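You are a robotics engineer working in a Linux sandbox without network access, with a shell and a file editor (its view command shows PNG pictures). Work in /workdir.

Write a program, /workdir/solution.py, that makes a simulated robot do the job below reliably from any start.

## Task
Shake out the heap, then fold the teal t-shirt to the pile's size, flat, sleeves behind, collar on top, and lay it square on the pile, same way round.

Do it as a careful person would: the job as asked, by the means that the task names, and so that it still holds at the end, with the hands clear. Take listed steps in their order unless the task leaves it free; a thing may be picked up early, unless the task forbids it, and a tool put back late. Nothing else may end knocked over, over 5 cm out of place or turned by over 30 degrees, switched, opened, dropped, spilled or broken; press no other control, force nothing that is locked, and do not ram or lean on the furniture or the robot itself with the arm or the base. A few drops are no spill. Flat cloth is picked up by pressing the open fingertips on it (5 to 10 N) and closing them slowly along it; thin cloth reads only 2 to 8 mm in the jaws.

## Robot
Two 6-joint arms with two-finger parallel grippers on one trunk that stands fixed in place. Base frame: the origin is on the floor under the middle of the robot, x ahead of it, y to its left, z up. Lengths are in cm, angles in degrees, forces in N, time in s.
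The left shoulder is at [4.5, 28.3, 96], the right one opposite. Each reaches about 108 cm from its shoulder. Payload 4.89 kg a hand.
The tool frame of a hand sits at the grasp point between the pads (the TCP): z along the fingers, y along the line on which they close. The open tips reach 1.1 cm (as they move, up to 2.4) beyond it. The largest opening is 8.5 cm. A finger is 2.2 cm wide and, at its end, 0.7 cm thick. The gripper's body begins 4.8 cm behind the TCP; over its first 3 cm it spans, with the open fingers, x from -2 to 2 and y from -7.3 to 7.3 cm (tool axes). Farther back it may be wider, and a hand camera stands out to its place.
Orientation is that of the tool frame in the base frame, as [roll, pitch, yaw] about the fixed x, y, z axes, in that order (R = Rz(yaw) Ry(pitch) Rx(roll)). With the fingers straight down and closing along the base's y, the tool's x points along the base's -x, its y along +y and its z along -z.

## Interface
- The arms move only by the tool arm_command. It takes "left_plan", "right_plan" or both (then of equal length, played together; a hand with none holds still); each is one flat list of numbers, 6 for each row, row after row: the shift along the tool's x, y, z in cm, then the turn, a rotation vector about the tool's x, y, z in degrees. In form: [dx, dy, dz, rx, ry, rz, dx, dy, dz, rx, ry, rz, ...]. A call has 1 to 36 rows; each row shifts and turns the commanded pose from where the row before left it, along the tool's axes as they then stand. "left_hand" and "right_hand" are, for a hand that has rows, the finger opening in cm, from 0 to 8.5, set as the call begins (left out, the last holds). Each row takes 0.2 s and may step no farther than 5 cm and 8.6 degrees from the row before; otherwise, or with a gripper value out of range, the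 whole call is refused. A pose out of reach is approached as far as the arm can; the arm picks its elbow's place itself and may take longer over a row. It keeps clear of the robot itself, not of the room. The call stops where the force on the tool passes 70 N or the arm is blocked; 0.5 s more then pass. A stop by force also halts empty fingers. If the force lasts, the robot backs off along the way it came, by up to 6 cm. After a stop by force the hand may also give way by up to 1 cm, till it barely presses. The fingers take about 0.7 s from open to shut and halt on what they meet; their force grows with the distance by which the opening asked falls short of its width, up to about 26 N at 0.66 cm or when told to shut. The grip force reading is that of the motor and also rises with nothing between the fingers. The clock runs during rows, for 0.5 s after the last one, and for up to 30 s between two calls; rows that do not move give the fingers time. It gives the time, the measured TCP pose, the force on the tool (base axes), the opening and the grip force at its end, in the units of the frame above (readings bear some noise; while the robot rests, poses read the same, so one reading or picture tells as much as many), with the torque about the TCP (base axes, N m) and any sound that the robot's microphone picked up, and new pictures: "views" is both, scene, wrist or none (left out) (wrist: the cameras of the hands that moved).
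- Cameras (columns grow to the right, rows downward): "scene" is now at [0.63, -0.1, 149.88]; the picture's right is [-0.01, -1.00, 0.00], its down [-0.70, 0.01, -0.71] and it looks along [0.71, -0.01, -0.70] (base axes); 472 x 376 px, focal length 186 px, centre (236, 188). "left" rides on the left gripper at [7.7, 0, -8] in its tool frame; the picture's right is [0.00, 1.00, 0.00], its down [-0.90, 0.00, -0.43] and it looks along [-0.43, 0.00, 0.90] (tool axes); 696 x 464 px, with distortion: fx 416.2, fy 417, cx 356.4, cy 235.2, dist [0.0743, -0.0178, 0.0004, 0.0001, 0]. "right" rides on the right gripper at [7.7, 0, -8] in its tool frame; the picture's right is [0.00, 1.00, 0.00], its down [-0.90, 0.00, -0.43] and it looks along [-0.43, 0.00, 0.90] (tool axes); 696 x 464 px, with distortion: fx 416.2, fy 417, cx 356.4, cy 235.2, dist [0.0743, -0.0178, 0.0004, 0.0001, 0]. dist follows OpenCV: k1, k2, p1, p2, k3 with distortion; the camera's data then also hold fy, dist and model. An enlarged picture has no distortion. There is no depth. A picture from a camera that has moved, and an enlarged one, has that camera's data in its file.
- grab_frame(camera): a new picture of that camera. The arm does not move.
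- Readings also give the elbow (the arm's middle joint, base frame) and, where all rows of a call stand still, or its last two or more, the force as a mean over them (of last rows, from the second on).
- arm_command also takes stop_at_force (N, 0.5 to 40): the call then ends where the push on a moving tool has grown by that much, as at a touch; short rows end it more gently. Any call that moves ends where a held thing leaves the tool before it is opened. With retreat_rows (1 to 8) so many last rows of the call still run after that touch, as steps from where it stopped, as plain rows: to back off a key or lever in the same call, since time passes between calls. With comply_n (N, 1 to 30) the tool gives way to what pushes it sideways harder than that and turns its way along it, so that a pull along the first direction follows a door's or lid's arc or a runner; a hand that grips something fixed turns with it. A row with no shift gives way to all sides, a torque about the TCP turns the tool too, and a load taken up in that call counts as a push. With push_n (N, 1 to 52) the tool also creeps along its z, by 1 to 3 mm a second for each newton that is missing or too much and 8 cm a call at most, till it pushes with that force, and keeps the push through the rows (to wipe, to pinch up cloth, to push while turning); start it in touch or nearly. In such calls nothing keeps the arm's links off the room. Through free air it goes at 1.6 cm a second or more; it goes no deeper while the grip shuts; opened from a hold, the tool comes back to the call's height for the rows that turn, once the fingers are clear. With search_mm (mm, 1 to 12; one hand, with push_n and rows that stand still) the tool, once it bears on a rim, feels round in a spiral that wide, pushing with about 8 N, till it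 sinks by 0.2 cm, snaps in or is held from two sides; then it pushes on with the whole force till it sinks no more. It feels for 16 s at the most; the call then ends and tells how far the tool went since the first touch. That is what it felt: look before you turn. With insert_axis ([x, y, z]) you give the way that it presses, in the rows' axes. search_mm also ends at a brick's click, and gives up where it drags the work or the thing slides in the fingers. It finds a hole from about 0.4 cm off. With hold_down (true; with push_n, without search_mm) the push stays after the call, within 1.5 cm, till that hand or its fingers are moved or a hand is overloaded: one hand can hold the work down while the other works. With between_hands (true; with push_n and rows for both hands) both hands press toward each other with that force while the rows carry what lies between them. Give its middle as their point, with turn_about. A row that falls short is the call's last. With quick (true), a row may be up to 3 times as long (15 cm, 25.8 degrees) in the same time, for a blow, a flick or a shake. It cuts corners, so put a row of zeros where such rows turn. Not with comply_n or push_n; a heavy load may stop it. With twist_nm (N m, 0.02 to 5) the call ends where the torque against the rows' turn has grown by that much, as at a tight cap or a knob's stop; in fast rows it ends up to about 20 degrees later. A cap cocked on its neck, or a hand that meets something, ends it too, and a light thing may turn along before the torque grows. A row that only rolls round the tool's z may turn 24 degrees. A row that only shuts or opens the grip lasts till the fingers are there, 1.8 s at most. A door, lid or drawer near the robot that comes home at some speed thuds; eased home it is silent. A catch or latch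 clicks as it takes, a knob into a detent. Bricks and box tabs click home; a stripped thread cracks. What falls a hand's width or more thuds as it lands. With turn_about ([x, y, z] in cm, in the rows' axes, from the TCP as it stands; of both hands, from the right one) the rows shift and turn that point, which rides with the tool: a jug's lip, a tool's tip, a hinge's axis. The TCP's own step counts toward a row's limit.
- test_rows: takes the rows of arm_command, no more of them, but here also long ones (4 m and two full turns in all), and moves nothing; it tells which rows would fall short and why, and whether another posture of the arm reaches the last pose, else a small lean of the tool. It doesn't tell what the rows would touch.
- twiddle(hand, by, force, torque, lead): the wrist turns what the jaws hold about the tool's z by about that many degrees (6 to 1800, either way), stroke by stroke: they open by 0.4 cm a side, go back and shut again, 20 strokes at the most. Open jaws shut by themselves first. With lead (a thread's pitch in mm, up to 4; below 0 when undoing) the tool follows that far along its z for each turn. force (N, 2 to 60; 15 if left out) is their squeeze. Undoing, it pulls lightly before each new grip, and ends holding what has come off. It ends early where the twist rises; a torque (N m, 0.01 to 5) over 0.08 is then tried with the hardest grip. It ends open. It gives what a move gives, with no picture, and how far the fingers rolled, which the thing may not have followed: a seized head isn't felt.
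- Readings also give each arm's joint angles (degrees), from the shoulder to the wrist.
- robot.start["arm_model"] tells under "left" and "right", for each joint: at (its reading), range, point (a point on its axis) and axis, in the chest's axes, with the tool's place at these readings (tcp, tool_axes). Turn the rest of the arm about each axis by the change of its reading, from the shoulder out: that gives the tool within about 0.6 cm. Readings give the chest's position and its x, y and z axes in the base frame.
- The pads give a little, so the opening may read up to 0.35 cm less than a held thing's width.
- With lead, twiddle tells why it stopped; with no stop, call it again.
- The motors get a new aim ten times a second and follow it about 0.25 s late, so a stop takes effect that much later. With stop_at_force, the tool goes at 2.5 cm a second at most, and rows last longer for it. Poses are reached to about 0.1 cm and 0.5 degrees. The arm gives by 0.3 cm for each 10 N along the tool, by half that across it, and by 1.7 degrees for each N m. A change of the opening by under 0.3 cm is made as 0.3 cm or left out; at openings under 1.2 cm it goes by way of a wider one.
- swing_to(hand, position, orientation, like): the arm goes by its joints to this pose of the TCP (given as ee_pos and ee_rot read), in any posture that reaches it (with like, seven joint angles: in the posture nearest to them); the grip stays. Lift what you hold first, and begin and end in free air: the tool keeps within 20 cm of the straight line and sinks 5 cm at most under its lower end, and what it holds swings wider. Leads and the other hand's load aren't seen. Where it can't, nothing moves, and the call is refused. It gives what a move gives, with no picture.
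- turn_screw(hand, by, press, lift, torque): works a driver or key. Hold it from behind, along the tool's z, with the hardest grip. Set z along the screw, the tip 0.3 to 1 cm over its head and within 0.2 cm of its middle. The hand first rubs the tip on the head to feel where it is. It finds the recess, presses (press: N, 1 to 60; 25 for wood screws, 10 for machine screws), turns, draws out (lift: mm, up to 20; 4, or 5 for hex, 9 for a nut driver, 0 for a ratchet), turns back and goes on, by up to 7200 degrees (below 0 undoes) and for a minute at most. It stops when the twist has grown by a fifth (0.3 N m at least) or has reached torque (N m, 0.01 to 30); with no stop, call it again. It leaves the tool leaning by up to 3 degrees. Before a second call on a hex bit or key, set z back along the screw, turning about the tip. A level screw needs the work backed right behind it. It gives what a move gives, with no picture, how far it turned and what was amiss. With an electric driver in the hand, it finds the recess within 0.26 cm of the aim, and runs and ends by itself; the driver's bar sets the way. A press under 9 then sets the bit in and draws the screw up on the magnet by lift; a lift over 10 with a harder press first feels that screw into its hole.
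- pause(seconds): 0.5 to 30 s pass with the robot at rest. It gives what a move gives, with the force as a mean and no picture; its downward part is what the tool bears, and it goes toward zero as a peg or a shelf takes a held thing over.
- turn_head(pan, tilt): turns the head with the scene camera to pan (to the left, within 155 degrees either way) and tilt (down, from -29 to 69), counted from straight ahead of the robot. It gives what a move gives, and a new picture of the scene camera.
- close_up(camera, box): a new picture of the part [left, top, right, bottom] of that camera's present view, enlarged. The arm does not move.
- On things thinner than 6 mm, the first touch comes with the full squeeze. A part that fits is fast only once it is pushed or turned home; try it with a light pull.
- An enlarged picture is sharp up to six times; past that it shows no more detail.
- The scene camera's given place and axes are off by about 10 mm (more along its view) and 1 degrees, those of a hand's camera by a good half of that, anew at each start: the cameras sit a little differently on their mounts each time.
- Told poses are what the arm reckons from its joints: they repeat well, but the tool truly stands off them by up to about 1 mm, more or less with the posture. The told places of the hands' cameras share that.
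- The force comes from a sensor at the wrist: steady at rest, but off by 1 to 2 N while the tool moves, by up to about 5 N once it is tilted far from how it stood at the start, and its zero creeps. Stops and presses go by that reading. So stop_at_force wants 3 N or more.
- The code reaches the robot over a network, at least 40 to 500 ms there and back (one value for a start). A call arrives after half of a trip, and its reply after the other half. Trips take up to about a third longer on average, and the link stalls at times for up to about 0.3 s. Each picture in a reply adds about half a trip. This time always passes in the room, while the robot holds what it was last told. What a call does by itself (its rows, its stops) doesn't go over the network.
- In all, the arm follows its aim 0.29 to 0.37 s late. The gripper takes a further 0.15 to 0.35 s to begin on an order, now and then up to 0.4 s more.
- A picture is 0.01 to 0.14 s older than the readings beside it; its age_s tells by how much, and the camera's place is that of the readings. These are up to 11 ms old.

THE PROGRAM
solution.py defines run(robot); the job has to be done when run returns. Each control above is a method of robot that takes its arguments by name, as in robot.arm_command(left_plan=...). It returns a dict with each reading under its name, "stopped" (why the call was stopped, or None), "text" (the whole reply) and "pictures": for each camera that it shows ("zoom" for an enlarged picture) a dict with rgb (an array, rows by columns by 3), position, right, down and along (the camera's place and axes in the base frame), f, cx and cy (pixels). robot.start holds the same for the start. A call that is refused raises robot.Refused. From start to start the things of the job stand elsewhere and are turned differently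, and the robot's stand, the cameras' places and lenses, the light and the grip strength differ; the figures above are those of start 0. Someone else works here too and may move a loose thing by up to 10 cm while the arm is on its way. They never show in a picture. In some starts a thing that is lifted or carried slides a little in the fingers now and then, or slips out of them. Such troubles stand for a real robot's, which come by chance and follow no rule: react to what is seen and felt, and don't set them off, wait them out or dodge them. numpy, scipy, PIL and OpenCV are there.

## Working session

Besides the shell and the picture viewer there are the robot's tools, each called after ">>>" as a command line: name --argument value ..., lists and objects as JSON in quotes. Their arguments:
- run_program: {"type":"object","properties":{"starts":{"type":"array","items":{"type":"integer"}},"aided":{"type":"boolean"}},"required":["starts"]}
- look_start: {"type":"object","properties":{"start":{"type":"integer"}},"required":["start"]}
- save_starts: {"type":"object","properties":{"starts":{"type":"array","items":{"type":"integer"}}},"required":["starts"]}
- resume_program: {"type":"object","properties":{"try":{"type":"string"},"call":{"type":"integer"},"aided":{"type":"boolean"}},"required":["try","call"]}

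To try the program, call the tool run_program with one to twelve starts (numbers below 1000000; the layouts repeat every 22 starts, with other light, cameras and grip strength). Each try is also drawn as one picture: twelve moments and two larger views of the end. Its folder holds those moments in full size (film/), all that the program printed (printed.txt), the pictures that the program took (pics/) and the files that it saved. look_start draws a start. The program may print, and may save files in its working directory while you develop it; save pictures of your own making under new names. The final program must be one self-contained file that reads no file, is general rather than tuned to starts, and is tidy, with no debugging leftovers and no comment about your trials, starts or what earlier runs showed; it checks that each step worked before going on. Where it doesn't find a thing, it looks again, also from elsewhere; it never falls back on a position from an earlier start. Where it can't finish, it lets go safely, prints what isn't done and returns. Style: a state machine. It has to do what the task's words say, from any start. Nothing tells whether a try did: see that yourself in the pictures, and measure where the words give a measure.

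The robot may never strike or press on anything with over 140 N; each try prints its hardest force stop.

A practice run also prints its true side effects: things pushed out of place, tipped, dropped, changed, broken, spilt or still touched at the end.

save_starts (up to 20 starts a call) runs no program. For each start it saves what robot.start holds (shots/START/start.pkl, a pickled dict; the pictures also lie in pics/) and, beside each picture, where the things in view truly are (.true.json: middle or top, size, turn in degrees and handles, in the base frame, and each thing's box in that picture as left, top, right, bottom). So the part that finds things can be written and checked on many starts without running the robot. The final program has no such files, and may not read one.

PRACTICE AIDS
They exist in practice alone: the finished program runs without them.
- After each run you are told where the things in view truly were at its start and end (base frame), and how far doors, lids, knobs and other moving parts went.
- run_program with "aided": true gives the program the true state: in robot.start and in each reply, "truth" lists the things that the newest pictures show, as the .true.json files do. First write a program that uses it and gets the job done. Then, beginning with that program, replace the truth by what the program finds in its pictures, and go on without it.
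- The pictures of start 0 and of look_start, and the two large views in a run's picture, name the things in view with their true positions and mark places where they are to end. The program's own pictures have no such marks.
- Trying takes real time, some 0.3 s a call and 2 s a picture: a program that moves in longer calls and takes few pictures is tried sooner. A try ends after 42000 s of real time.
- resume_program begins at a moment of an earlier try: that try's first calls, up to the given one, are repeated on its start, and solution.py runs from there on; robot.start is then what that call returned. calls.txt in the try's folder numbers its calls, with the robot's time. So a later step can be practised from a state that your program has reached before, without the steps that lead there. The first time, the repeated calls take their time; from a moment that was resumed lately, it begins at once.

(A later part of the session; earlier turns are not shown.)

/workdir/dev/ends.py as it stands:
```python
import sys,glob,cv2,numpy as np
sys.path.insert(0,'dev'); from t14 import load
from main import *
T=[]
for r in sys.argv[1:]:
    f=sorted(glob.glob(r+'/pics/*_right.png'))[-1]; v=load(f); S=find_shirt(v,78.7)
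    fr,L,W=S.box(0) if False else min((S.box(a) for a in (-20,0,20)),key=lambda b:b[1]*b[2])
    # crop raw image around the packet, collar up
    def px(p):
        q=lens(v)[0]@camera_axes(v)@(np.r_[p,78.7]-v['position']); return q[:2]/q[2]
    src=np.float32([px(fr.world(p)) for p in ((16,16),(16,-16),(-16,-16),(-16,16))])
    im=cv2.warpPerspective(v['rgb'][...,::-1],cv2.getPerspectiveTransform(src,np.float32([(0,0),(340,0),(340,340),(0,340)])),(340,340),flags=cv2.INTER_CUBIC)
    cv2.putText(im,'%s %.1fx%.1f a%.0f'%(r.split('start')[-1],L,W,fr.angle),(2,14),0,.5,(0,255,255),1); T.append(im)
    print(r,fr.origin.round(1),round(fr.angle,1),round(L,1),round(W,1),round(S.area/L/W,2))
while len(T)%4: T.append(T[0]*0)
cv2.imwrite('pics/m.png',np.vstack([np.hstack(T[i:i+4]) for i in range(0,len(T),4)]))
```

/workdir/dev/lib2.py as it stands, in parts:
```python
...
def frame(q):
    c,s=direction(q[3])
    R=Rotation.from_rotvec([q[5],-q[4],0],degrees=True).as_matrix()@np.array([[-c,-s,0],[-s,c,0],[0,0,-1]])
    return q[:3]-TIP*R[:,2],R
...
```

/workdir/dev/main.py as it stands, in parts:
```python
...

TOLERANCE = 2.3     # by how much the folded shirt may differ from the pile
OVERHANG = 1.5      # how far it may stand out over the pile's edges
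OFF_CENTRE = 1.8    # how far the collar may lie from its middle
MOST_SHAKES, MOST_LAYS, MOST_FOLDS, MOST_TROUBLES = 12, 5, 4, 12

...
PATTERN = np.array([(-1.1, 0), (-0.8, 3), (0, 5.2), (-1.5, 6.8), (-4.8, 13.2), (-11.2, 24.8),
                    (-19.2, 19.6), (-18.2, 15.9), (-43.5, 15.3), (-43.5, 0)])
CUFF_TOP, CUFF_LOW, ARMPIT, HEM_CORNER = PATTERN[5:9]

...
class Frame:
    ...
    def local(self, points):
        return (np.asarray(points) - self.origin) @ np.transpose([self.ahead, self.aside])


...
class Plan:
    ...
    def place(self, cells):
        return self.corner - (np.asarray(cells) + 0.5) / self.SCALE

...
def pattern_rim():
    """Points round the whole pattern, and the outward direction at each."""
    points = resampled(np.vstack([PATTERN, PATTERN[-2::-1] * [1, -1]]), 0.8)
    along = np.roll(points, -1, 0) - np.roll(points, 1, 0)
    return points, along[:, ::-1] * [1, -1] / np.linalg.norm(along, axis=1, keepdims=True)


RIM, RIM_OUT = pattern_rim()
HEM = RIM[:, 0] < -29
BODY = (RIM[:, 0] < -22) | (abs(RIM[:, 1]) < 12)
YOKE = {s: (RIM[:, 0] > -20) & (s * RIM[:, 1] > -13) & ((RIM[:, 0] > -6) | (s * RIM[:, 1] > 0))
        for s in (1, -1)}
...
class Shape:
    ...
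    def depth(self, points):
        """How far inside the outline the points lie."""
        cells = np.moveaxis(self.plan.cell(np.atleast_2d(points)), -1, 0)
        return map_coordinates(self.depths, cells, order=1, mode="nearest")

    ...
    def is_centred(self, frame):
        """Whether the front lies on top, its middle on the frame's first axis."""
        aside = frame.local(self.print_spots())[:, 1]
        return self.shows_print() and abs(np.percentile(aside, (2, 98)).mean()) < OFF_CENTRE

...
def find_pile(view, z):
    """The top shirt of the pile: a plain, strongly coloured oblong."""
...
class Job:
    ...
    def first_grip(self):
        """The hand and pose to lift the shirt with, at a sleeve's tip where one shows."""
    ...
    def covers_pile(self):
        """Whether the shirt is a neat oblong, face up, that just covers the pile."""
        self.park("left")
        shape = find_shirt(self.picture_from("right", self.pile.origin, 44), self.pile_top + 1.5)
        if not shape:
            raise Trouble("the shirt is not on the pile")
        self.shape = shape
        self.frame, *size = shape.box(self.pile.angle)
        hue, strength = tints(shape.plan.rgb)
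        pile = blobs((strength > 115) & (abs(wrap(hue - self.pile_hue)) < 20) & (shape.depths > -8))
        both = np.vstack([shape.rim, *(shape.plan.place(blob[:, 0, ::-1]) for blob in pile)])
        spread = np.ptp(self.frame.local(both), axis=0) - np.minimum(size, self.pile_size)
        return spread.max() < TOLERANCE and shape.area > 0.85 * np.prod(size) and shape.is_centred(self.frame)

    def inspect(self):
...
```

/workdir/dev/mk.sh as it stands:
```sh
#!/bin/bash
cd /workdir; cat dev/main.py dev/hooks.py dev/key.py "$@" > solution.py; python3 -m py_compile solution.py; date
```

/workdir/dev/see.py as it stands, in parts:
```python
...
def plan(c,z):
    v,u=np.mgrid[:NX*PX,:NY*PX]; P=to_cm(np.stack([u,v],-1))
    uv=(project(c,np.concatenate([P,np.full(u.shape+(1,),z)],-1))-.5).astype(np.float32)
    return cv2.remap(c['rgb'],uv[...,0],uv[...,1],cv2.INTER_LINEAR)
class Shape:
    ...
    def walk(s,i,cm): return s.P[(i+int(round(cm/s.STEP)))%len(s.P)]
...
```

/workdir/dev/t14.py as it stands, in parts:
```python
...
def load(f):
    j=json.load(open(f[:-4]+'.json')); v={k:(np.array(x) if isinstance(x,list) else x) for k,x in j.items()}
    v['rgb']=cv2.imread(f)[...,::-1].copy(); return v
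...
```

```bash
cd /workdir; python3 - <<'EOF'
p='dev/main.py'; s=open(p).read()
def rep(a,b):
    global s
    assert s.count(a)==1,(s.count(a),a)
    s=s.replace(a,b)
rep("""        both = np.vstack([shape.rim, *(shape.plan.place(blob[:, 0, ::-1]) for blob in pile)])
        spread = np.ptp(self.frame.local(both), axis=0) - np.minimum(size, self.pile_size)
        return spread.max() < TOLERANCE and shape.area > 0.85 * np.prod(size) and shape.is_centred(self.frame)
""","""        bare = any(shape.depth(shape.plan.place(blob[:, 0, ::-1])).min() < -BARE for blob in pile)
        return (not bare and abs(size - self.pile_size).max() < TOLERANCE
                and shape.area > 0.85 * np.prod(size) and shape.is_centred(self.frame))
""")
rep("""TOLERANCE = 2.3     # by how much the folded shirt may differ from the pile
OVERHANG = 1.5      # how far it may stand out over the pile's edges
OFF_CENTRE = 1.8    # how far the collar may lie from its middle
""","""TOLERANCE = 2.3     # by how much the folded shirt's size may differ from the pile's
OVERHANG = 1.5      # how far it may stand out over the pile's edges
BARE = 1.2          # how far the pile may show beside it
OFF_CENTRE = 1.8    # how far the collar may lie from its middle
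""")
rep("CUFF_TOP, CUFF_LOW, ARMPIT, HEM_CORNER = PATTERN[5:9]","CUFF_TOP, CUFF_LOW, HEM_CORNER = PATTERN[[5, 6, 8]]")
rep("""RIM, RIM_OUT = pattern_rim()
HEM =""","""RIM, RIM_OUT = pattern_rim()

# The parts of the outline by which the shirt is recognised while the rest is hidden or rumpled.
HEM =""")
open(p,'w').write(s)
import ast,re
names=set(n.name for n in ast.walk(ast.parse(s)) if isinstance(n,(ast.FunctionDef,ast.ClassDef)))|set(re.findall(r'\b[A-Z][A-Z_]{2,}\b',s))
print([n for n in names if len(re.findall(r'\b'+n+r'\b',s))<2])
import sys,glob; sys.path.insert(0,'dev')
from t14 import *
for f in sorted(glob.glob('runs/031_start86/pics/13[3-6]_right.png'))+['runs/025_start71/pics/143_right.png']: print(f,find_pile(load(f),76.2))
EOF
sed -n '/^class Job/,$p' dev/main.py
```

```text
['MORPH_OPEN', 'RETR_EXTERNAL', 'TCP', 'INTER_LINEAR', 'CHAIN_APPROX_NONE']
runs/031_start86/pics/134_right.png None
runs/031_start86/pics/135_right.png None
runs/025_start71/pics/143_right.png None
class Job:
    """The state machine: each state does one step, checks it and returns the next state."""

    def __init__(self, robot):
        self.arms = Arms(robot)
        self.mounts = self.table = self.front = None
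        self.pile = self.pile_size = self.pile_top = self.pile_hue = None
        self.shape = self.frame = self.sleeve = None
        self.shakes = self.lays = self.folds = self.troubles = self.misses = 0
        self.drawn = 0.0
        self.undone = "the shirt is not shaken out, folded or laid on the pile"

    # -- looking

    @staticmethod
    def overhead(hand, xy, z):
        """The pose from which the hand's camera looks straight down at xy."""
        yaw = arm_heading(hand, np.array(xy)) - 158 * SIDE[hand]
        return pose(xy + 2.5 * direction(yaw), z, yaw, -25 * direction(yaw))

    def picture(self, hand):
        view = self.arms.call("grab_frame", camera=hand)["pictures"][hand]
        return remounted(view, self.mounts[hand]) if self.mounts else view

    def go_overhead(self):
        self.arms.move({"left": [self.overhead("left", (74, 11), 128)],
                        "right": [self.overhead("right", (78, -30), 128)]},
                       quick=True, rest=1, opening=8.5)

    def park(self, hand):
        self.arms.move({hand: [pose((54, 36 * SIDE[hand]), self.table + 32)]}, quick=True)

    def picture_from(self, hand, xy, height):
        self.arms.move({hand: [self.overhead(hand, xy, self.table + height)]}, quick=True, rest=1, opening=8.5)
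        return self.picture(hand)

    def level(self, xy):
        """The height of what lies under the shirt at xy."""
        on_pile = (abs(self.pile.local(xy)) < self.pile_size / 2 + 2.5).all()
        return self.pile_top if on_pile else self.table

    def see_shirt(self, height=0.4):
        self.go_overhead()
        shape = find_shirt(self.picture("left"), self.table + height)
        if not shape or shape.middle[1] < -10:
            level = self.level(shape.middle) if shape else self.table
            shape = find_shirt(self.picture("right"), level + height) or shape
        if not shape:
            self.park("right")
            shape = find_shirt(self.picture_from("left", (90, 20), 45), self.table + height)
        if not shape:
            raise Trouble("the shirt is not in sight")
        self.shape = shape
        return shape

    def see_pile(self):
        """Finds the pile, feels its height once, and measures it from straight above."""
        self.park("left")
        for spot in ((78, -30), (76, -48), (80, -12), (76, 8)):
            shape = find_pile(self.picture_from("right", spot, 55), self.table + 3)
            if not shape:
                continue
            if self.pile_top is None:
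                self.arms.move({"right": [pose(shape.middle, self.table + 11)]}, quick=True, opening=0)
                self.pile_top = self.arms.feel("right")
                self.arms.move({"right": [raised(self.arms.at("right"), 10)]})
            shape = find_pile(self.picture_from("right", shape.middle, 44), self.pile_top - 1)
            if shape:
                self.pile, *size = shape.box()
                self.pile_size = np.add(size, 0.4)
                self.pile_hue = np.median(tints(shape.plan.rgb)[0][shape.mask > 0])
                return
        raise Trouble("the pile is not in sight")

    def free_middle(self, half_width):
        """A y within reach of both hands at which something this wide lies clear of the pile."""
        corners = self.pile.world(self.pile_size / 2 * list(itertools.product((1, -1), repeat=2)))
        return float(np.clip(corners[:, 1].max() + half_width + 2, 12, 16))

    # -- states

    def survey(self):
        """Calibrates the hand cameras, and finds the table's top, its front edge and the pile."""
        views = []
        for left, right in ((pose((66, 22), 116), pose((66, -26), 116)),
                            (pose((78, 26), 116, -90), pose((78, -30), 116, 90))):
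            self.arms.move({"left": [left], "right": [right]}, quick=True, rest=1, opening=8.5)
            views += [(hand, self.picture(hand)) for hand in HANDS]
        self.go_overhead()
        views += [(hand, self.picture(hand)) for hand in HANDS]
        mounts, spots = calibrate(views)
        heights = spots[spots[:, 2] > 40, 2]
        if len(heights) < 60:
            raise Trouble("the table is not in sight")
        level = max(heights, key=lambda z: (abs(heights - z) < 0.4).sum())
        on_top = spots[abs(spots[:, 2] - level) < 0.6]
        self.mounts, self.table = mounts, float(np.median(on_top[:, 2]))
        self.front = float(np.percentile(on_top[:, 0], 1)) - 1.8
        self.see_pile()
        return self.look

    def look(self):
        """Sees how the shirt lies and picks the step that brings it nearer to lying face up.

        Laying it by its shoulders keeps the upper side up; laying it by a hem that lies far
        turns it over. Where neither helps, it is hung up again by the hand that rights it.
        """
        shape = self.see_shirt()
        if self.is_strip(shape):
            return self.draw_pile_near
        pile = find_pile(self.picture("right"), self.pile_top - 1)
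        self.pile = pile.box(self.pile.angle)[0] if pile else self.pile
        self.sleeve, face_up = None, shape.shows_print()
        if shape.area > 700:
            misfit, body = shape.fit(BODY)
            self.frame, turn = body, abs(body.angle)
            spread = misfit < 1 and shape.area > 1150 and np.ptp(shape.rim @ body.ahead) > 40
            if face_up and misfit < 0.6 and self.lays and self.lies_square():
                return self.fold_left_side
            may_lay = self.lays < MOST_LAYS and (not spread or (turn < 40 if face_up else turn > 140))
            misfit, self.frame = shape.fit(HEM, np.r_[-36:37:8, 144:217:8])
            if misfit < 0.5 and may_lay:
                return self.lay_by_hem
            (misfit, self.frame), side = min(((shape.fit(YOKE[s]), s) for s in (1, -1)),
                                             key=lambda fit: fit[0][0])
            if misfit < 0.55 or spread:
                self.frame = body if spread else self.frame
                if may_lay and abs(self.frame.angle) < 60:
                    return self.lay_by_shoulders
                self.sleeve = (self.frame.world(CUFF_TOP * [1, side]),
                               "left" if (side > 0) == face_up else "right")
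        return self.shake_out if self.shakes < MOST_SHAKES else self.give_up

    def lies_square(self):
        """Whether the shirt lies straight ahead at its full length, both sleeves out at its sides."""
        rim = self.frame.local(self.shape.rim)
        return (self.shape.area > 1290 and abs(self.frame.angle) < 7 and np.ptp(rim[:, 0]) > 41.8
                and min(rim[:, 1].max(), -rim[:, 1].min()) > 18.5)

    def first_grip(self):
        """The hand and pose to lift the shirt with, at a sleeve's tip where one shows."""
        shape = self.shape

        def rank(corner):
            if self.sleeve:
                return np.linalg.norm(corner - self.sleeve[0])
            if shape.area < 450:
                return -corner @ direction(-70)
            return shape.unlike_sleeve(corner) - corner[0] / 10

        corners = sorted((corner for corner, _ in shape.corners()), key=rank)
        corner = corners[self.misses % len(corners)]
        hand = "left" if corner[1] > 0 else "right"
        if self.sleeve and not self.misses:
            hand = self.sleeve[1]
        inward = unit(sum(shape.edges(corner, 6.5)))
        spot = corner + 1.7 * inward
        return hand, pinch_pose(hand, spot, self.level(spot), heading(inward) + 90)

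    def shake_out(self):
        """Hangs the shirt by a corner, takes its lowest one too, shakes it and lays it down."""
        arms, table = self.arms, self.table
        self.undone = "the shirt is not shaken out, folded or laid on the pile"
        self.shakes, self.lays = self.shakes + 1, 0
        first, grip = self.first_grip()
        second, side = OTHER[first], SIDE[first]
        self.park(second)
        arms.pinch({first: grip})
        top = pose((81, 3), table + 57, grip[3])
        clear = 44 if self.level(self.shape.middle) > table else 15
        arms.carry({first: [raised(grip, clear), top]})
        arms.shake([first], 12)

        length = self.hanging_length(top)
        aside = pose((self.front + 4, 7 + 28 * side), table + length - 21 - 2 * side, grip[3])
        touch = pose((top[0] - 2, aside[1] - 37 * side), table + length, grip[3])
        watch = pose((self.front + 4, 3 - 8 * side), table + 30)
        arms.move({first: [touch, aside], second: [arms.at(second), watch]}, step=3.5)
        arms.check_hold([first])
        tail = find_shirt(self.picture(second), table + 0.4)
        if not tail:
            raise Trouble("the shirt's lower end is not in sight")
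        point, out = max(tail.corners(), key=lambda corner: corner[0] @ (0.15, -side))
        arms.pinch({second: pinch_pose(second, point - 1.7 * out, self.level(point), heading(out) + 90)})

        yaws = {hand: arms.at(hand)[3] for hand in HANDS}
        middle = self.free_middle(28)

        def pair(x, span, height):
            return {h: pose((x, middle + SIDE[h] * span / 2), table + height, yaws[h]) for h in HANDS}

        span = length - 8
        arms.carry({first: [arms.at(first), pair(78, span, 42)[first]],
                    second: [raised(arms.at(second), 14), pair(78, span, 42)[second]]})
        while span < 56 and arms.last["right_ft_force"][1] - arms.last["left_ft_force"][1] < 3:
            span += 2.5
            arms.carry({hand: [q] for hand, q in pair(78, span, 42).items()})
        arms.shake(HANDS, 8)
        way = [pair(self.front + dx, span - 1, dz) for dx, dz in ((36, 32), (11, 7), (2, 1.5))]
        arms.carry({hand: [step[hand] for step in way] for hand in HANDS}, step=3.5)
        arms.release(HANDS)
        self.misses, self.undone = 0, "the shirt is not folded or laid on the pile"
        return self.look

    def hanging_length(self, top):
        """How far the shirt hangs below the fingertips, as the head camera sees it."""
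        view = self.arms.call("grab_frame", camera="scene")["pictures"]["scene"]
        below = lens(view)[0] @ camera_axes(view) @ (raised(top, -18)[:3] - view["position"])
        found = [blob for blob in blobs(teal(view["rgb"]))
                 if cv2.pointPolygonTest(blob, tuple(below[:2] / below[2]), True) > -12]
        if not found:
            raise Trouble("the hanging shirt is not in sight")
        lines = sight_lines(view, found[0][:, 0]) @ camera_axes(view)
        lowest = (lines[:, 2] / lines[:, 0]).min() * (top[0] - view["position"][0]) + view["position"][2]
        return float(np.clip(top[2] - lowest, 36, 54))

    def lay(self, place, outward, length, *legs):
        """Lifts the shirt by two like places on its edge, shakes it and draws it out flat.

        `place` and the `outward` heading there are in the pattern's axes, and the shirt hangs
        by `length` below them. Each leg lists steps as (beyond the table's edge, height).
        """
        arms, frame = self.arms, self.frame
        self.lays += 1
        grips = {}
        for hand in HANDS:
            side = SIDE[hand] * np.sign(frame.ahead[0])
            out = frame.angle + side * outward
            spot = self.shape.inside(frame.world(np.multiply(place, (1, side))), direction(out))
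            grips[hand] = pinch_pose(hand, spot, self.level(spot), out)
        line = (grips["left"] - grips["right"])[:2]
        span, turn, middle = np.linalg.norm(line) + 0.3, 90 - heading(line), self.free_middle(23)
        arms.pinch(grips)

        def through(*steps):
            return {hand: [pose((self.front + x, middle + SIDE[hand] * span / 2), self.table + height, grip[3] + turn)
                           for x, height in steps] for hand, grip in grips.items()}

        arms.carry({hand: [raised(grips[hand], 12), *way] for hand, way in through((14, length + 9)).items()})
        arms.shake(HANDS, 8)
        for leg in legs:
            arms.carry(through(*leg), step=3.5, rest=3 * (leg is not legs[-1]))
        arms.release(HANDS)

    def lay_by_hem(self):
        """Draws the shirt toward the robot by its hem, which leaves the shoulders at the far end."""
        length = -HEM_CORNER[0] - INSET - BITE / 2
        self.lay(HEM_CORNER - (0, INSET), 180, length,
                 [(length + 1, length + 5)], [(length - 3, length - 1), (4, 9), (-5, 2)])
        frame, length, _ = self.see_shirt().box(0)
        if length < 33:
            raise Trouble("the shirt is not drawn out to its length")
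        self.frame = Frame(frame.world((length / 2, 0)), frame.angle)
        return self.lay_by_shoulders

    def lay_by_shoulders(self):
        """Draws the shirt away from the robot by its shoulders, which leaves it flat and straight."""
        drop = np.interp(SHOULDER, PATTERN[:6, 1], PATTERN[:6, 0])
        length = drop - HEM_CORNER[0] - INSET - BITE / 2
        self.lay((drop, SHOULDER), 25, length,
                 [(-4, length + 2), (3, length - 2), (length - 2.2, 11), (length - 5.5, 1.5), (length + 2.5, 1.3)])
        return self.look

    def fold_side(self, side):
        """Lifts a side by its crease till the sleeve hangs free, and lays it down over the sleeve."""
        arms, frame = self.arms, self.frame
        half, out = self.pile_size[1] / 2, side * frame.aside
        grips = {hand: pinch_pose(hand, frame.world((x, side * (half - spare) - DRIFT)), self.table, heading(out))
                 for hand, (x, spare) in zip(HANDS, CREASE)}
        arms.pinch(grips, hover=8)

        def through(*steps):
            return {hand: [raised(grip, height) - np.r_[inward * out, 0, 0, 0, 0] for inward, height in steps]
                    for hand, grip in grips.items()}

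        arms.carry(through((1.9, 7.2), (6.4, 13), (14.3, 17)), step=3, rest=2)
        arms.carry(through((13.9, 14), (6.2, 4.6), (2.8, 2.2), (0.2, 1.0)), step=2)
        arms.release(HANDS)
        self.park("right")

    def fold_left_side(self):
        self.fold_side(1)
        misfit, self.frame = self.see_shirt(0.6).fit(FLANK)
        outermost = self.frame.local(self.shape.rim)[:, 1].max()
        if misfit > 0.9 or abs(outermost - self.pile_size[1] / 2) > 2:
            raise Trouble("the first side did not fold as it should")
        return self.fold_right_side

    def fold_right_side(self):
        self.fold_side(-1)
        self.see_strip()
        return self.draw_pile_near

    def see_strip(self):
        if not self.is_strip(self.see_shirt(0.8)):
            raise Trouble("the sides are not folded as they should be")
        self.frame = self.shape.box(0)[0]

    def is_strip(self, shape):
        """Whether the shirt lies face up, lengthwise, with both sides folded under."""
        frame, length, width = shape.box(0)
        return (length > 39 and abs(width - self.pile_size[1]) < TOLERANCE
                and shape.area > 0.85 * length * width and shape.is_centred(frame))

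    def hang(self):
        """How far the collar's end hangs below the hands in the last fold."""
        return self.pile_size[0] - WIDE_BITE / 2

    def tilt_to_reach(self, nearer=0.0):
        """The least tilt with which the hands reach over the pile's far end, or None."""
        length, width = self.pile_size
        for tilt in range(10, MOST_TILT + 1, 5):
            poses = {hand: ridge_pose(hand, self.pile, (length / 2 - SPLAY - nearer, SIDE[hand] * (width / 2 - 2.5)),
                                      self.pile_top + self.hang(), ROLL, tilt) for hand in HANDS}
            if all(spare_reach(hand, q) > 0.8 for hand, q in poses.items()):
                return tilt
        return None

    def slide_pile(self, distance):
        """Slides the pile along its length, pushing low on one end with the open fingertips."""
        pile, way = self.pile, np.sign(distance)
        touch = -way * (self.pile_size[0] / 2 + 1.3)
        lean = pile.ahead * (20 if way > 0 else 0)
        path = [within_reach("right", pose(pile.world((touch + x, 0)), self.table + height, pile.angle, lean),
                             pile.ahead)
                for x, height in ((-3 * way, 16), (-3 * way, -0.5), (distance, -0.5),
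                                  (distance - 2.5 * way, -0.5), (distance - 3 * way, 16))]
        self.arms.move({"right": path[:1]}, quick=True, opening=8.5)
        self.arms.move({"right": path[1:2]}, step=3)
        self.arms.move({"right": path[2:3]}, step=0.6)
        with suppress(Trouble):
            self.arms.move({"right": path[3:4]}, step=3)
        self.arms.move({"right": path[3:]}, step=3)

    def draw_pile_near(self):
        """Draws the pile nearer for the while, if the left hand cannot reach over it."""
        self.see_pile()
        for _ in range(3):
            if self.tilt_to_reach():
                break
            before = self.pile
            distance = next((d for d in np.arange(0.5, 12, 0.5) if self.tilt_to_reach(d)), 12)
            self.slide_pile(-distance - 0.5)
            self.see_pile()
            self.drawn -= before.local(self.pile.origin)[0]
        if not self.tilt_to_reach():
            raise Trouble("the pile is out of reach")
        return self.fold_in_half

    def fold_in_half(self):
        """Lifts the strip across its middle and lays it on the pile, the collar's half on top."""
        self.see_strip()
        self.folds += 1
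        arms, strip, pile, level = self.arms, self.frame, self.pile, self.pile_top
        length, hang, tilt = self.pile_size[0], self.hang(), self.tilt_to_reach()
        line = strip.local(self.shape.rim)[:, 0].max() - hang - WIDE_BITE / 2
        asides = {hand: strip.local(self.shape.inside(strip.world((line, 9 * side)), side * strip.aside,
                                                      INSET + (LEAN[hand] - 10) / 40))[1]
                  for hand, side in SIDE.items()}

        def through(*steps):
            return {hand: [ridge_pose(hand, frame, (x, asides[hand]), *rest) for frame, x, *rest in steps]
                    for hand in HANDS}

        arms.pinch({hand: way[0] for hand, way in through((strip, line, self.table)).items()},
                   thickness=0.6, hover=8, bite=WIDE_BITE)
        far, near = length / 2 - SPLAY, length / 2 - hang - 0.9
        arms.carry(through((strip, line, self.table + 9, ROLL), (strip, line + 2, self.table + 17, ROLL),
                           (strip, line + 4, level + hang + 3, ROLL), (pile, far, level + hang + 3, ROLL, tilt)),
                   step=3, rest=3)
        arms.carry(through((pile, far, level + hang - 1.8, ROLL, tilt),
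                           (pile, near + 4, level + 5.5, ROLL / 2, max(tilt, 45)),
                           (pile, near, level + 2.5, 0, 50)), step=2)
        arms.release(HANDS, opening=3.2, step=1.5)
        self.undone = "the shirt does not lie neatly on the pile"
        return self.pat_flat

    def pat_flat(self):
        """Pats the air out of the folded shirt with the open fingertips, row by row."""
        length, width = self.pile_size
        self.park("left")
        way = []
        for x, y in itertools.product(np.linspace(length / 2 - 4, 2.5 - length / 2, 5), (width / 8, -width / 8)):
            spot = self.pile.world((x, y))
            down = within_reach("right", pose(spot, self.pile_top - PAT, self.pile.angle), self.pile.ahead)
            way += [raised(down, 4.5), down, down, raised(down, 4.5)]
        self.arms.move({"right": [raised(way[0], 4)]}, opening=8.5)
        self.arms.move({"right": way})
        return self.inspect

    def covers_pile(self):
        """Whether the shirt is a neat oblong, face up, that just covers the pile."""
        self.park("left")
        shape = find_shirt(self.picture_from("right", self.pile.origin, 44), self.pile_top + 1.5)
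        if not shape:
            raise Trouble("the shirt is not on the pile")
        self.shape = shape
        self.frame, *size = shape.box(self.pile.angle)
        hue, strength = tints(shape.plan.rgb)
        pile = blobs((strength > 115) & (abs(wrap(hue - self.pile_hue)) < 20) & (shape.depths > -8))
        bare = any(shape.depth(shape.plan.place(blob[:, 0, ::-1])).min() < -BARE for blob in pile)
        return (not bare and abs(size - self.pile_size).max() < TOLERANCE
                and shape.area > 0.85 * np.prod(size) and shape.is_centred(self.frame))

    def inspect(self):
        """Checks the shirt against the pile's outline."""
        if not self.covers_pile() or (abs(self.pile.local(self.shape.rim)) > self.pile_size / 2 + OVERHANG).any():
            return self.start_over
        self.undone = None
        return self.put_pile_back if self.drawn > 1.5 else None

    def put_pile_back(self):
        distance, self.drawn = self.drawn, 0.0
        self.slide_pile(distance + 1.2)
        self.pile = Frame(self.pile.world((distance, 0)), self.pile.angle)
        return self.last_look

    def last_look(self):
        return None if self.covers_pile() else self.start_over

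    def start_over(self):
        self.undone = "the shirt does not lie neatly on the pile"
        if self.folds >= MOST_FOLDS:
            return self.give_up
        print(f"Starting over: {self.undone}.")
        return self.look

    def let_go(self):
        """Sets down on the free table what the hands may hold, and takes them clear."""
        arms = self.arms
        if self.table is None:
            return
        shut = {hand: arms.at(hand) for hand in HANDS if arms.last[hand + "_width"] < 2.5}
        if any(q[2] > self.table + 8 for q in shut.values()):
            shift = (78, 10) - np.mean([q[:2] for q in shut.values()], axis=0)
            high = max(self.table + 14, *(q[2] for q in shut.values()))
            steps = (0, high), (1, high), (1, self.table + 8)
            with suppress(Trouble):
                for hand in set(HANDS) - set(shut):
                    self.withdraw(hand)
                arms.move({hand: [pose(q[:2] + shift * part, z, q[3], q[4:]) for part, z in steps]
                           for hand, q in shut.items()})
        with suppress(Trouble):
            arms.stay(HANDS, opening=5)
        for hand in sorted(HANDS, key=lambda hand: arms.at(hand)[0]):
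            self.withdraw(hand)

    def withdraw(self, hand):
        with suppress(Trouble):
            q = self.arms.at(hand)
            self.arms.move({hand: [raised(q, max(0, self.table + 20 - q[2]))]})
            self.park(hand)

    def recover(self):
        """After a step that failed: lets go, and starts over from what there is to see."""
        self.troubles, self.misses = self.troubles + 1, self.misses + 1
        self.let_go()
        if self.troubles >= MOST_TROUBLES:
            return self.give_up
        if self.pile is None:
            return self.survey
        return self.look if self.undone else self.last_look

    def give_up(self):
        self.let_go()
        if self.drawn > 1.5:
            with suppress(Trouble):
                self.put_pile_back()
        print(f"Not done: {self.undone or 'the last check of the pile'}.")


def run(robot):
    job = Job(robot)
    state = job.survey
    while state:
        try:
            state = state()
        except Trouble as trouble:
            print(f"{state.__name__}: {trouble}")
            state = job.recover
```

```bash
cd /workdir; python3 - <<'EOF'
p='dev/main.py'; s=open(p).read()
def rep(a,b):
    global s
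    assert s.count(a)==1,(s.count(a),a)
    s=s.replace(a,b)
rep('''    def first_grip(self):
        """The hand and pose to lift the shirt with, at a sleeve's tip where one shows."""''','''    def first_grip(self, misses):
        """The hand and pose to lift the shirt with: at a sleeve's tip, or after a miss at the next corner."""''')
rep("corners[self.misses % len(corners)]","corners[misses % len(corners)]")
rep("if self.sleeve and not self.misses:","if self.sleeve and not misses:")
rep("""        first, grip = self.first_grip()
""","""        misses, self.misses = self.misses, self.misses + 1
        first, grip = self.first_grip(misses)
""")
rep("self.troubles, self.misses = self.troubles + 1, self.misses + 1","self.troubles += 1")
open(p,'w').write(s)
EOF
rm -rf keep; cp dev/main.py dev/main_032.py; cp dev/main.py solution.py; python3 -m py_compile solution.py
```

```text
(no output)
```

>>> run_program --starts '[92,93,94,96,97,98,99,100,101,103,104,105]' --aided false

```text
start 92: the program ran to its end; ended at 247 s after 103 calls; force stops 0; side effects: none; picture: runs/032_start92/film.png
truly, at the start (base frame, cm): small teal t-shirt middle [73.5, 2.5, 76.2], its own corners (two of the hem, then the upper outer ends) [[67.3, 2.1, 73.1], [70.9, 1.6, 73.2], [76.9, -6.7, 73.1], [68.4, 10.0, 73.1]], the middle of its top edge [83.2, 0.8, 73.2], 21% lying open; folded small t-shirt middle [82.7, -25.3, 76.1], turned -83.0 degrees; folded small t-shirt middle [82.7, -24.6, 74.0], turned -85.0 degrees
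truly, at the end (base frame, cm): small teal t-shirt middle [81.3, -25.1, 78.4], its own corners (two of the hem, then the upper outer ends) [[88.0, -20.4, 77.3], [88.2, -27.4, 77.5], [87.2, -21.3, 78.6], [86.1, -25.8, 77.5]], the middle of its top edge [92.7, -23.4, 77.3], 30% lying open; folded small t-shirt middle [82.7, -25.3, 76.1], turned -83.0 degrees

start 93: the program ran to its end; ended at 304 s after 123 calls; force stops 0; side effects: none; picture: runs/032_start93/film.png
truly, at the start (base frame, cm): small teal t-shirt middle [73.5, 2.5, 76.2], its own corners (two of the hem, then the upper outer ends) [[67.4, 2.1, 73.1], [70.9, 1.5, 73.2], [76.9, -6.7, 73.1], [68.4, 10.0, 73.1]], the middle of its top edge [83.2, 0.7, 73.2], 21% lying open; folded small t-shirt middle [86.1, -32.7, 76.1], turned -108.0 degrees; folded small t-shirt middle [85.9, -32.2, 74.0], turned -111.0 degrees
truly, at the end (base frame, cm): small teal t-shirt middle [84.6, -32.6, 78.5], its own corners (two of the hem, then the upper outer ends) [[92.6, -32.4, 77.8], [87.0, -38.7, 77.3], [89.9, -30.3, 79.4], [89.5, -37.2, 77.4]], the middle of its top edge [95.6, -35.5, 77.6], 29% lying open; folded small t-shirt middle [85.7, -33.0, 76.1], turned -105.0 degrees

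start 94: the program ran to its end; ended at 388 s after 163 calls; force stops 0; side effects: none; picture: runs/032_start94/film.png
truly, at the start (base frame, cm): small teal t-shirt middle [73.5, 2.5, 76.2], its own corners (two of the hem, then the upper outer ends) [[67.4, 2.1, 73.1], [70.9, 1.5, 73.2], [76.9, -6.7, 73.1], [68.4, 10.0, 73.1]], the middle of its top edge [83.2, 0.7, 73.2], 21% lying open; folded small t-shirt middle [81.4, -38.6, 76.1], turned -113.0 degrees; folded small t-shirt middle [81.2, -37.7, 74.0], turned -116.0 degrees
truly, at the end (base frame, cm): small teal t-shirt middle [80.2, -38.5, 78.4], its own corners (two of the hem, then the upper outer ends) [[87.7, -38.5, 77.8], [86.0, -43.9, 77.5], [86.5, -38.2, 79.3], [82.0, -40.5, 78.4]], the middle of its top edge [90.9, -42.8, 77.3], 29% lying open; folded small t-shirt middle [81.0, -39.1, 76.1], turned -112.0 degrees

start 96: the program ran to its end; ended at 247 s after 116 calls; force stops 0; side effects: none; picture: runs/032_start96/film.png
truly, at the start (base frame, cm): small teal t-shirt middle [73.5, 2.5, 76.2], its own corners (two of the hem, then the upper outer ends) [[67.4, 2.1, 73.1], [70.9, 1.5, 73.2], [76.9, -6.7, 73.1], [68.4, 10.0, 73.1]], the middle of its top edge [83.2, 0.7, 73.2], 21% lying open; folded small t-shirt middle [85.6, -36.2, 76.1], turned -71.0 degrees; folded small t-shirt middle [85.4, -35.6, 74.0], turned -74.0 degrees
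truly, at the end (base frame, cm): small teal t-shirt middle [83.3, -37.4, 78.5], its own corners (two of the hem, then the upper outer ends) [[88.0, -31.4, 77.8], [90.2, -41.0, 77.7], [86.5, -31.4, 78.7], [87.6, -37.7, 77.8]], the middle of its top edge [94.3, -33.0, 77.3], 29% lying open; folded small t-shirt middle [84.6, -36.7, 76.1], turned -70.0 degrees

start 97: the program ran to its end; ended at 227 s after 105 calls; force stops 0; side effects: none; picture: runs/032_start97/film.png
truly, at the start (base frame, cm): small teal t-shirt middle [73.5, 2.5, 76.2], its own corners (two of the hem, then the upper outer ends) [[67.4, 2.1, 73.1], [70.9, 1.5, 73.2], [76.9, -6.7, 73.1], [68.4, 10.0, 73.1]], the middle of its top edge [83.2, 0.7, 73.2], 21% lying open; folded small t-shirt middle [86.0, -31.2, 76.1], turned -79.0 degrees; folded small t-shirt middle [86.0, -30.3, 74.0], turned -82.0 degrees
truly, at the end (base frame, cm): small teal t-shirt middle [84.6, -31.3, 78.4], its own corners (two of the hem, then the upper outer ends) [[90.9, -25.8, 77.3], [90.3, -36.0, 77.8], [88.3, -27.8, 78.3], [90.2, -33.7, 77.3]], the middle of its top edge [96.9, -30.4, 77.3], 29% lying open; folded small t-shirt middle [86.0, -31.2, 76.1], turned -79.0 degrees

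start 98: the program ran to its end; ended at 277 s after 123 calls; force stops 0; side effects: none; picture: runs/032_start98/film.png
truly, at the start (base frame, cm): small teal t-shirt middle [73.5, 2.5, 76.2], its own corners (two of the hem, then the upper outer ends) [[67.4, 2.1, 73.1], [70.9, 1.5, 73.2], [76.9, -6.7, 73.1], [68.4, 10.0, 73.1]], the middle of its top edge [83.2, 0.7, 73.2], 21% lying open; folded small t-shirt middle [82.4, -38.3, 76.1], turned -94.0 degrees; folded small t-shirt middle [82.3, -38.4, 74.0], turned -97.0 degrees
truly, at the end (base frame, cm): small teal t-shirt middle [81.6, -38.4, 78.4], its own corners (two of the hem, then the upper outer ends) [[90.7, -36.1, 77.7], [87.4, -43.1, 78.3], [87.1, -34.7, 78.9], [86.1, -41.2, 78.0]], the middle of its top edge [92.7, -37.5, 77.3], 29% lying open; folded small t-shirt middle [82.5, -38.4, 76.1], turned -93.0 degrees

start 99: the program ran to its end; ended at 336 s after 151 calls; force stops 0; side effects: none; picture: runs/032_start99/film.png
truly, at the start (base frame, cm): small teal t-shirt middle [73.5, 2.5, 76.2], its own corners (two of the hem, then the upper outer ends) [[67.4, 2.1, 73.1], [70.9, 1.5, 73.2], [76.9, -6.7, 73.1], [68.4, 10.0, 73.1]], the middle of its top edge [83.2, 0.7, 73.2], 21% lying open
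truly, at the end (base frame, cm): small teal t-shirt middle [82.0, -41.2, 78.5], its own corners (two of the hem, then the upper outer ends) [[90.9, -37.3, 77.4], [88.4, -45.2, 77.5], [86.2, -38.5, 79.0], [86.1, -43.2, 79.1]], the middle of its top edge [92.6, -43.0, 77.3], 28% lying open; folded small t-shirt middle [82.7, -41.3, 76.1], turned -96.0 degrees

start 100: the program ran to its end; ended at 293 s after 131 calls; force stops 0; side effects: none; picture: runs/032_start100/film.png
truly, at the start (base frame, cm): small teal t-shirt middle [73.5, 2.5, 76.2], its own corners (two of the hem, then the upper outer ends) [[67.4, 2.1, 73.1], [70.9, 1.5, 73.2], [76.9, -6.7, 73.1], [68.4, 10.0, 73.1]], the middle of its top edge [83.2, 0.7, 73.2], 21% lying open; folded small t-shirt middle [79.3, -34.2, 76.1], turned -100.0 degrees; folded small t-shirt middle [79.1, -34.3, 74.0], turned -103.0 degrees
truly, at the end (base frame, cm): small teal t-shirt middle [78.9, -33.8, 78.4], its own corners (two of the hem, then the upper outer ends) [[84.9, -32.2, 77.4], [83.7, -39.9, 78.1], [85.3, -31.7, 78.9], [82.0, -34.5, 77.8]], the middle of its top edge [90.7, -34.9, 77.3], 28% lying open; folded small t-shirt middle [79.3, -34.2, 76.1], turned -100.0 degrees

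start 101: the program ran to its end; ended at 273 s after 107 calls; force stops 0; side effects: none; picture: runs/032_start101/film.png
truly, at the start (base frame, cm): small teal t-shirt middle [73.5, 2.5, 76.2], its own corners (two of the hem, then the upper outer ends) [[67.3, 2.1, 73.1], [70.9, 1.6, 73.2], [76.9, -6.7, 73.1], [68.4, 10.0, 73.1]], the middle of its top edge [83.2, 0.8, 73.2], 21% lying open; folded small t-shirt middle [78.5, -32.3, 76.1], turned -75.0 degrees; folded small t-shirt middle [78.4, -31.4, 74.0], turned -78.0 degrees; narrow chimney middle [70.0, -70.5, 76.5], turned -90.0 degrees
truly, at the end (base frame, cm): small teal t-shirt middle [77.3, -32.5, 78.4], its own corners (two of the hem, then the upper outer ends) [[82.6, -22.8, 77.4], [84.2, -35.3, 77.3], [80.8, -28.1, 78.2], [82.2, -32.1, 78.0]], the middle of its top edge [89.3, -29.9, 77.3], 31% lying open; folded small t-shirt middle [78.5, -32.3, 76.1], turned -75.0 degrees

start 103: the program ran to its end; ended at 279 s after 122 calls; force stops 0; side effects: none; picture: runs/032_start103/film.png
truly, at the start (base frame, cm): small teal t-shirt middle [73.5, 2.5, 76.2], its own corners (two of the hem, then the upper outer ends) [[67.4, 2.1, 73.1], [70.9, 1.5, 73.2], [76.9, -6.7, 73.1], [68.4, 10.0, 73.1]], the middle of its top edge [83.2, 0.7, 73.2], 21% lying open
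truly, at the end (base frame, cm): small teal t-shirt middle [82.0, -42.1, 78.5], its own corners (two of the hem, then the upper outer ends) [[88.3, -37.8, 77.8], [89.9, -43.6, 77.5], [85.5, -40.5, 78.7], [86.5, -42.8, 77.6]], the middle of its top edge [93.1, -39.1, 77.3], 28% lying open; folded small t-shirt middle [83.2, -41.7, 76.1], turned -76.0 degrees

start 104: the program ran to its end; ended at 290 s after 126 calls; force stops 0; side effects: none; picture: runs/032_start104/film.png
truly, at the start (base frame, cm): small teal t-shirt middle [73.5, 2.5, 76.2], its own corners (two of the hem, then the upper outer ends) [[67.3, 2.1, 73.1], [70.9, 1.6, 73.2], [76.9, -6.7, 73.1], [68.4, 10.0, 73.1]], the middle of its top edge [83.2, 0.8, 73.2], 21% lying open; folded small t-shirt middle [81.2, -38.3, 76.1], turned -105.0 degrees; folded small t-shirt middle [81.1, -38.0, 74.0], turned -107.0 degrees
truly, at the end (base frame, cm): small teal t-shirt middle [80.0, -37.8, 78.4], its own corners (two of the hem, then the upper outer ends) [[88.4, -34.8, 77.6], [86.3, -42.0, 77.9], [84.9, -35.3, 79.3], [83.3, -39.1, 78.5]], the middle of its top edge [90.9, -42.0, 77.3], 28% lying open; folded small t-shirt middle [81.3, -38.5, 76.1], turned -103.0 degrees

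start 105: the program ran to its end; ended at 275 s after 124 calls; force stops 0; side effects: none; picture: runs/032_start105/film.png
truly, at the start (base frame, cm): small teal t-shirt middle [73.5, 2.5, 76.2], its own corners (two of the hem, then the upper outer ends) [[67.4, 2.1, 73.1], [70.9, 1.5, 73.2], [76.9, -6.7, 73.1], [68.4, 10.0, 73.1]], the middle of its top edge [83.2, 0.7, 73.2], 21% lying open; folded small t-shirt middle [79.2, -39.8, 76.1], turned -107.0 degrees; folded small t-shirt middle [79.0, -39.4, 74.0], turned -109.0 degrees
truly, at the end (base frame, cm): small teal t-shirt middle [77.9, -40.1, 78.5], its own corners (two of the hem, then the upper outer ends) [[86.8, -39.3, 77.8], [84.5, -44.2, 77.5], [85.3, -38.3, 78.9], [80.4, -41.2, 78.3]], the middle of its top edge [88.7, -43.6, 77.3], 28% lying open; folded small t-shirt middle [79.3, -40.1, 76.1], turned -105.0 degrees
```

```bash
cd /workdir; mkdir -p keep; for r in runs/032_start*; do mkdir -p keep/$(basename $r); cp -r $r/pics $r/film keep/$(basename $r)/; done; python3 dev/t22.py runs/032_start*; python3 dev/ends.py runs/032_start*
```

```text
032_start100 163 far,left [1.4 0.5] near,right [-0.4 -0.7] size [22.5 18.5] 23.4x18.1 fill 0.91 ang 3.0 out area 2
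032_start101 136 far,left [0.6 1.1] near,right [0.3 0.4] size [22.4 18.3] 23.1x19.7 fill 0.91 ang 1.0 out area 2
032_start103 143 far,left [ 0.4 -0.3] near,right [ 0.2 -0.3] size [22.1 18.2] 22.7x17.7 fill 0.93 ang 1.0 out area 0
032_start104 147 far,left [ 0.1 -0.1] near,right [ 0.5 -0.2] size [22.2 18.4] 22.7x18.2 fill 0.94 ang -1.5 out area 0
032_start105 146 far,left [ 0.3 -0.5] near,right [0.2 0.5] size [22.4 18.7] 23.0x18.7 fill 0.92 ang -1.0 out area 0
032_start92 131 far,left [0.2 1.2] near,right [0.4 0.1] size [23.  18.9] 23.6x20.3 fill 0.91 ang 1.5 out area 3
032_start93 144 far,left [0.4 0.6] near,right [ 0.1 -0.1] size [22.5 18.8] 23.1x19.1 fill 0.92 ang 2.0 out area 0
032_start94 191 far,left [0.6 0.7] near,right [0.2 0.1] size [22.8 19. ] 23.7x19.7 fill 0.92 ang 0.5 out area 0
032_start96 144 far,left [0.6 0.3] near,right [0.5 0.2] size [23.  18.9] 23.9x19.3 fill 0.90 ang 1.0 out area 0
032_start97 133 far,left [ 0.7 -0.1] near,right [0.4 0.2] size [23.1 18.9] 24.1x19.0 fill 0.93 ang -2.0 out area 0
032_start98 143 far,left [0.8 1.2] near,right [0.4 0.6] size [22.2 18.4] 23.2x19.7 fill 0.90 ang 3.5 out area 2
032_start99 175 far,left [0.1 0.2] near,right [-0.   0.3] size [22.3 18.6] 22.4x19.1 fill 0.91 ang -0.5 out area 0
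runs/032_start100 [ 78.9 -33.6] -6.0 23.4 18.1 0.91
runs/032_start101 [ 78.3 -31.9] 16.5 23.0 19.7 0.91
runs/032_start103 [ 82.6 -42.1] 16.0 22.7 17.7 0.93
runs/032_start104 [ 81.1 -37.8] -14.0 22.7 18.2 0.94
runs/032_start105 [ 78.5 -40.7] -15.5 23.0 18.7 0.92
runs/032_start92 [ 81.9 -24.5] 10.0 23.6 20.3 0.91
runs/032_start93 [ 85.2 -32.5] -12.5 23.1 19.1 0.92
runs/032_start94 [ 80.9 -38.5] -20.0 23.8 19.7 0.92
runs/032_start96 [ 84.2 -36.5] 21.5 23.9 19.3 0.9
runs/032_start97 [ 85.5 -31.3] 9.5 24.1 19.0 0.93
runs/032_start98 [ 81.5 -38.3] 1.5 23.3 19.7 0.89
runs/032_start99 [ 82.2 -40.9] -6.0 22.6 19.1 0.91
```

```bash
cd /workdir && cmp solution.py dev/main.py && cmp solution.py dev/main_032.py && echo same && ls -d runs/032_start* keep/032_start* && python3 dev/ends.py runs/032_start* && ls -la pics/m.png && wc solution.py
```

```text
same
keep/032_start100
keep/032_start101
keep/032_start103
keep/032_start104
keep/032_start105
keep/032_start92
keep/032_start93
keep/032_start94
keep/032_start96
keep/032_start97
keep/032_start98
keep/032_start99
runs/032_start100
runs/032_start101
runs/032_start103
runs/032_start104
runs/032_start105
runs/032_start92
runs/032_start93
runs/032_start94
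runs/032_start96
runs/032_start97
runs/032_start98
runs/032_start99
runs/032_start100 [ 78.9 -33.6] -6.0 23.4 18.1 0.91
runs/032_start101 [ 78.3 -31.9] 16.5 23.0 19.7 0.91
runs/032_start103 [ 82.6 -42.1] 16.0 22.7 17.7 0.93
runs/032_start104 [ 81.1 -37.8] -14.0 22.7 18.2 0.94
runs/032_start105 [ 78.5 -40.7] -15.5 23.0 18.7 0.92
runs/032_start92 [ 81.9 -24.5] 10.0 23.6 20.3 0.91
runs/032_start93 [ 85.2 -32.5] -12.5 23.1 19.1 0.92
runs/032_start94 [ 80.9 -38.5] -20.0 23.8 19.7 0.92
runs/032_start96 [ 84.2 -36.5] 21.5 23.9 19.3 0.9
runs/032_start97 [ 85.5 -31.3] 9.5 24.1 19.0 0.93
runs/032_start98 [ 81.5 -38.3] 1.5 23.3 19.7 0.89
runs/032_start99 [ 82.2 -40.9] -6.0 22.6 19.1 0.91
-rw-r--r-- 1 agent agent 1784907 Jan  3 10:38 pics/m.png
 1052  5913 49326 solution.py
```

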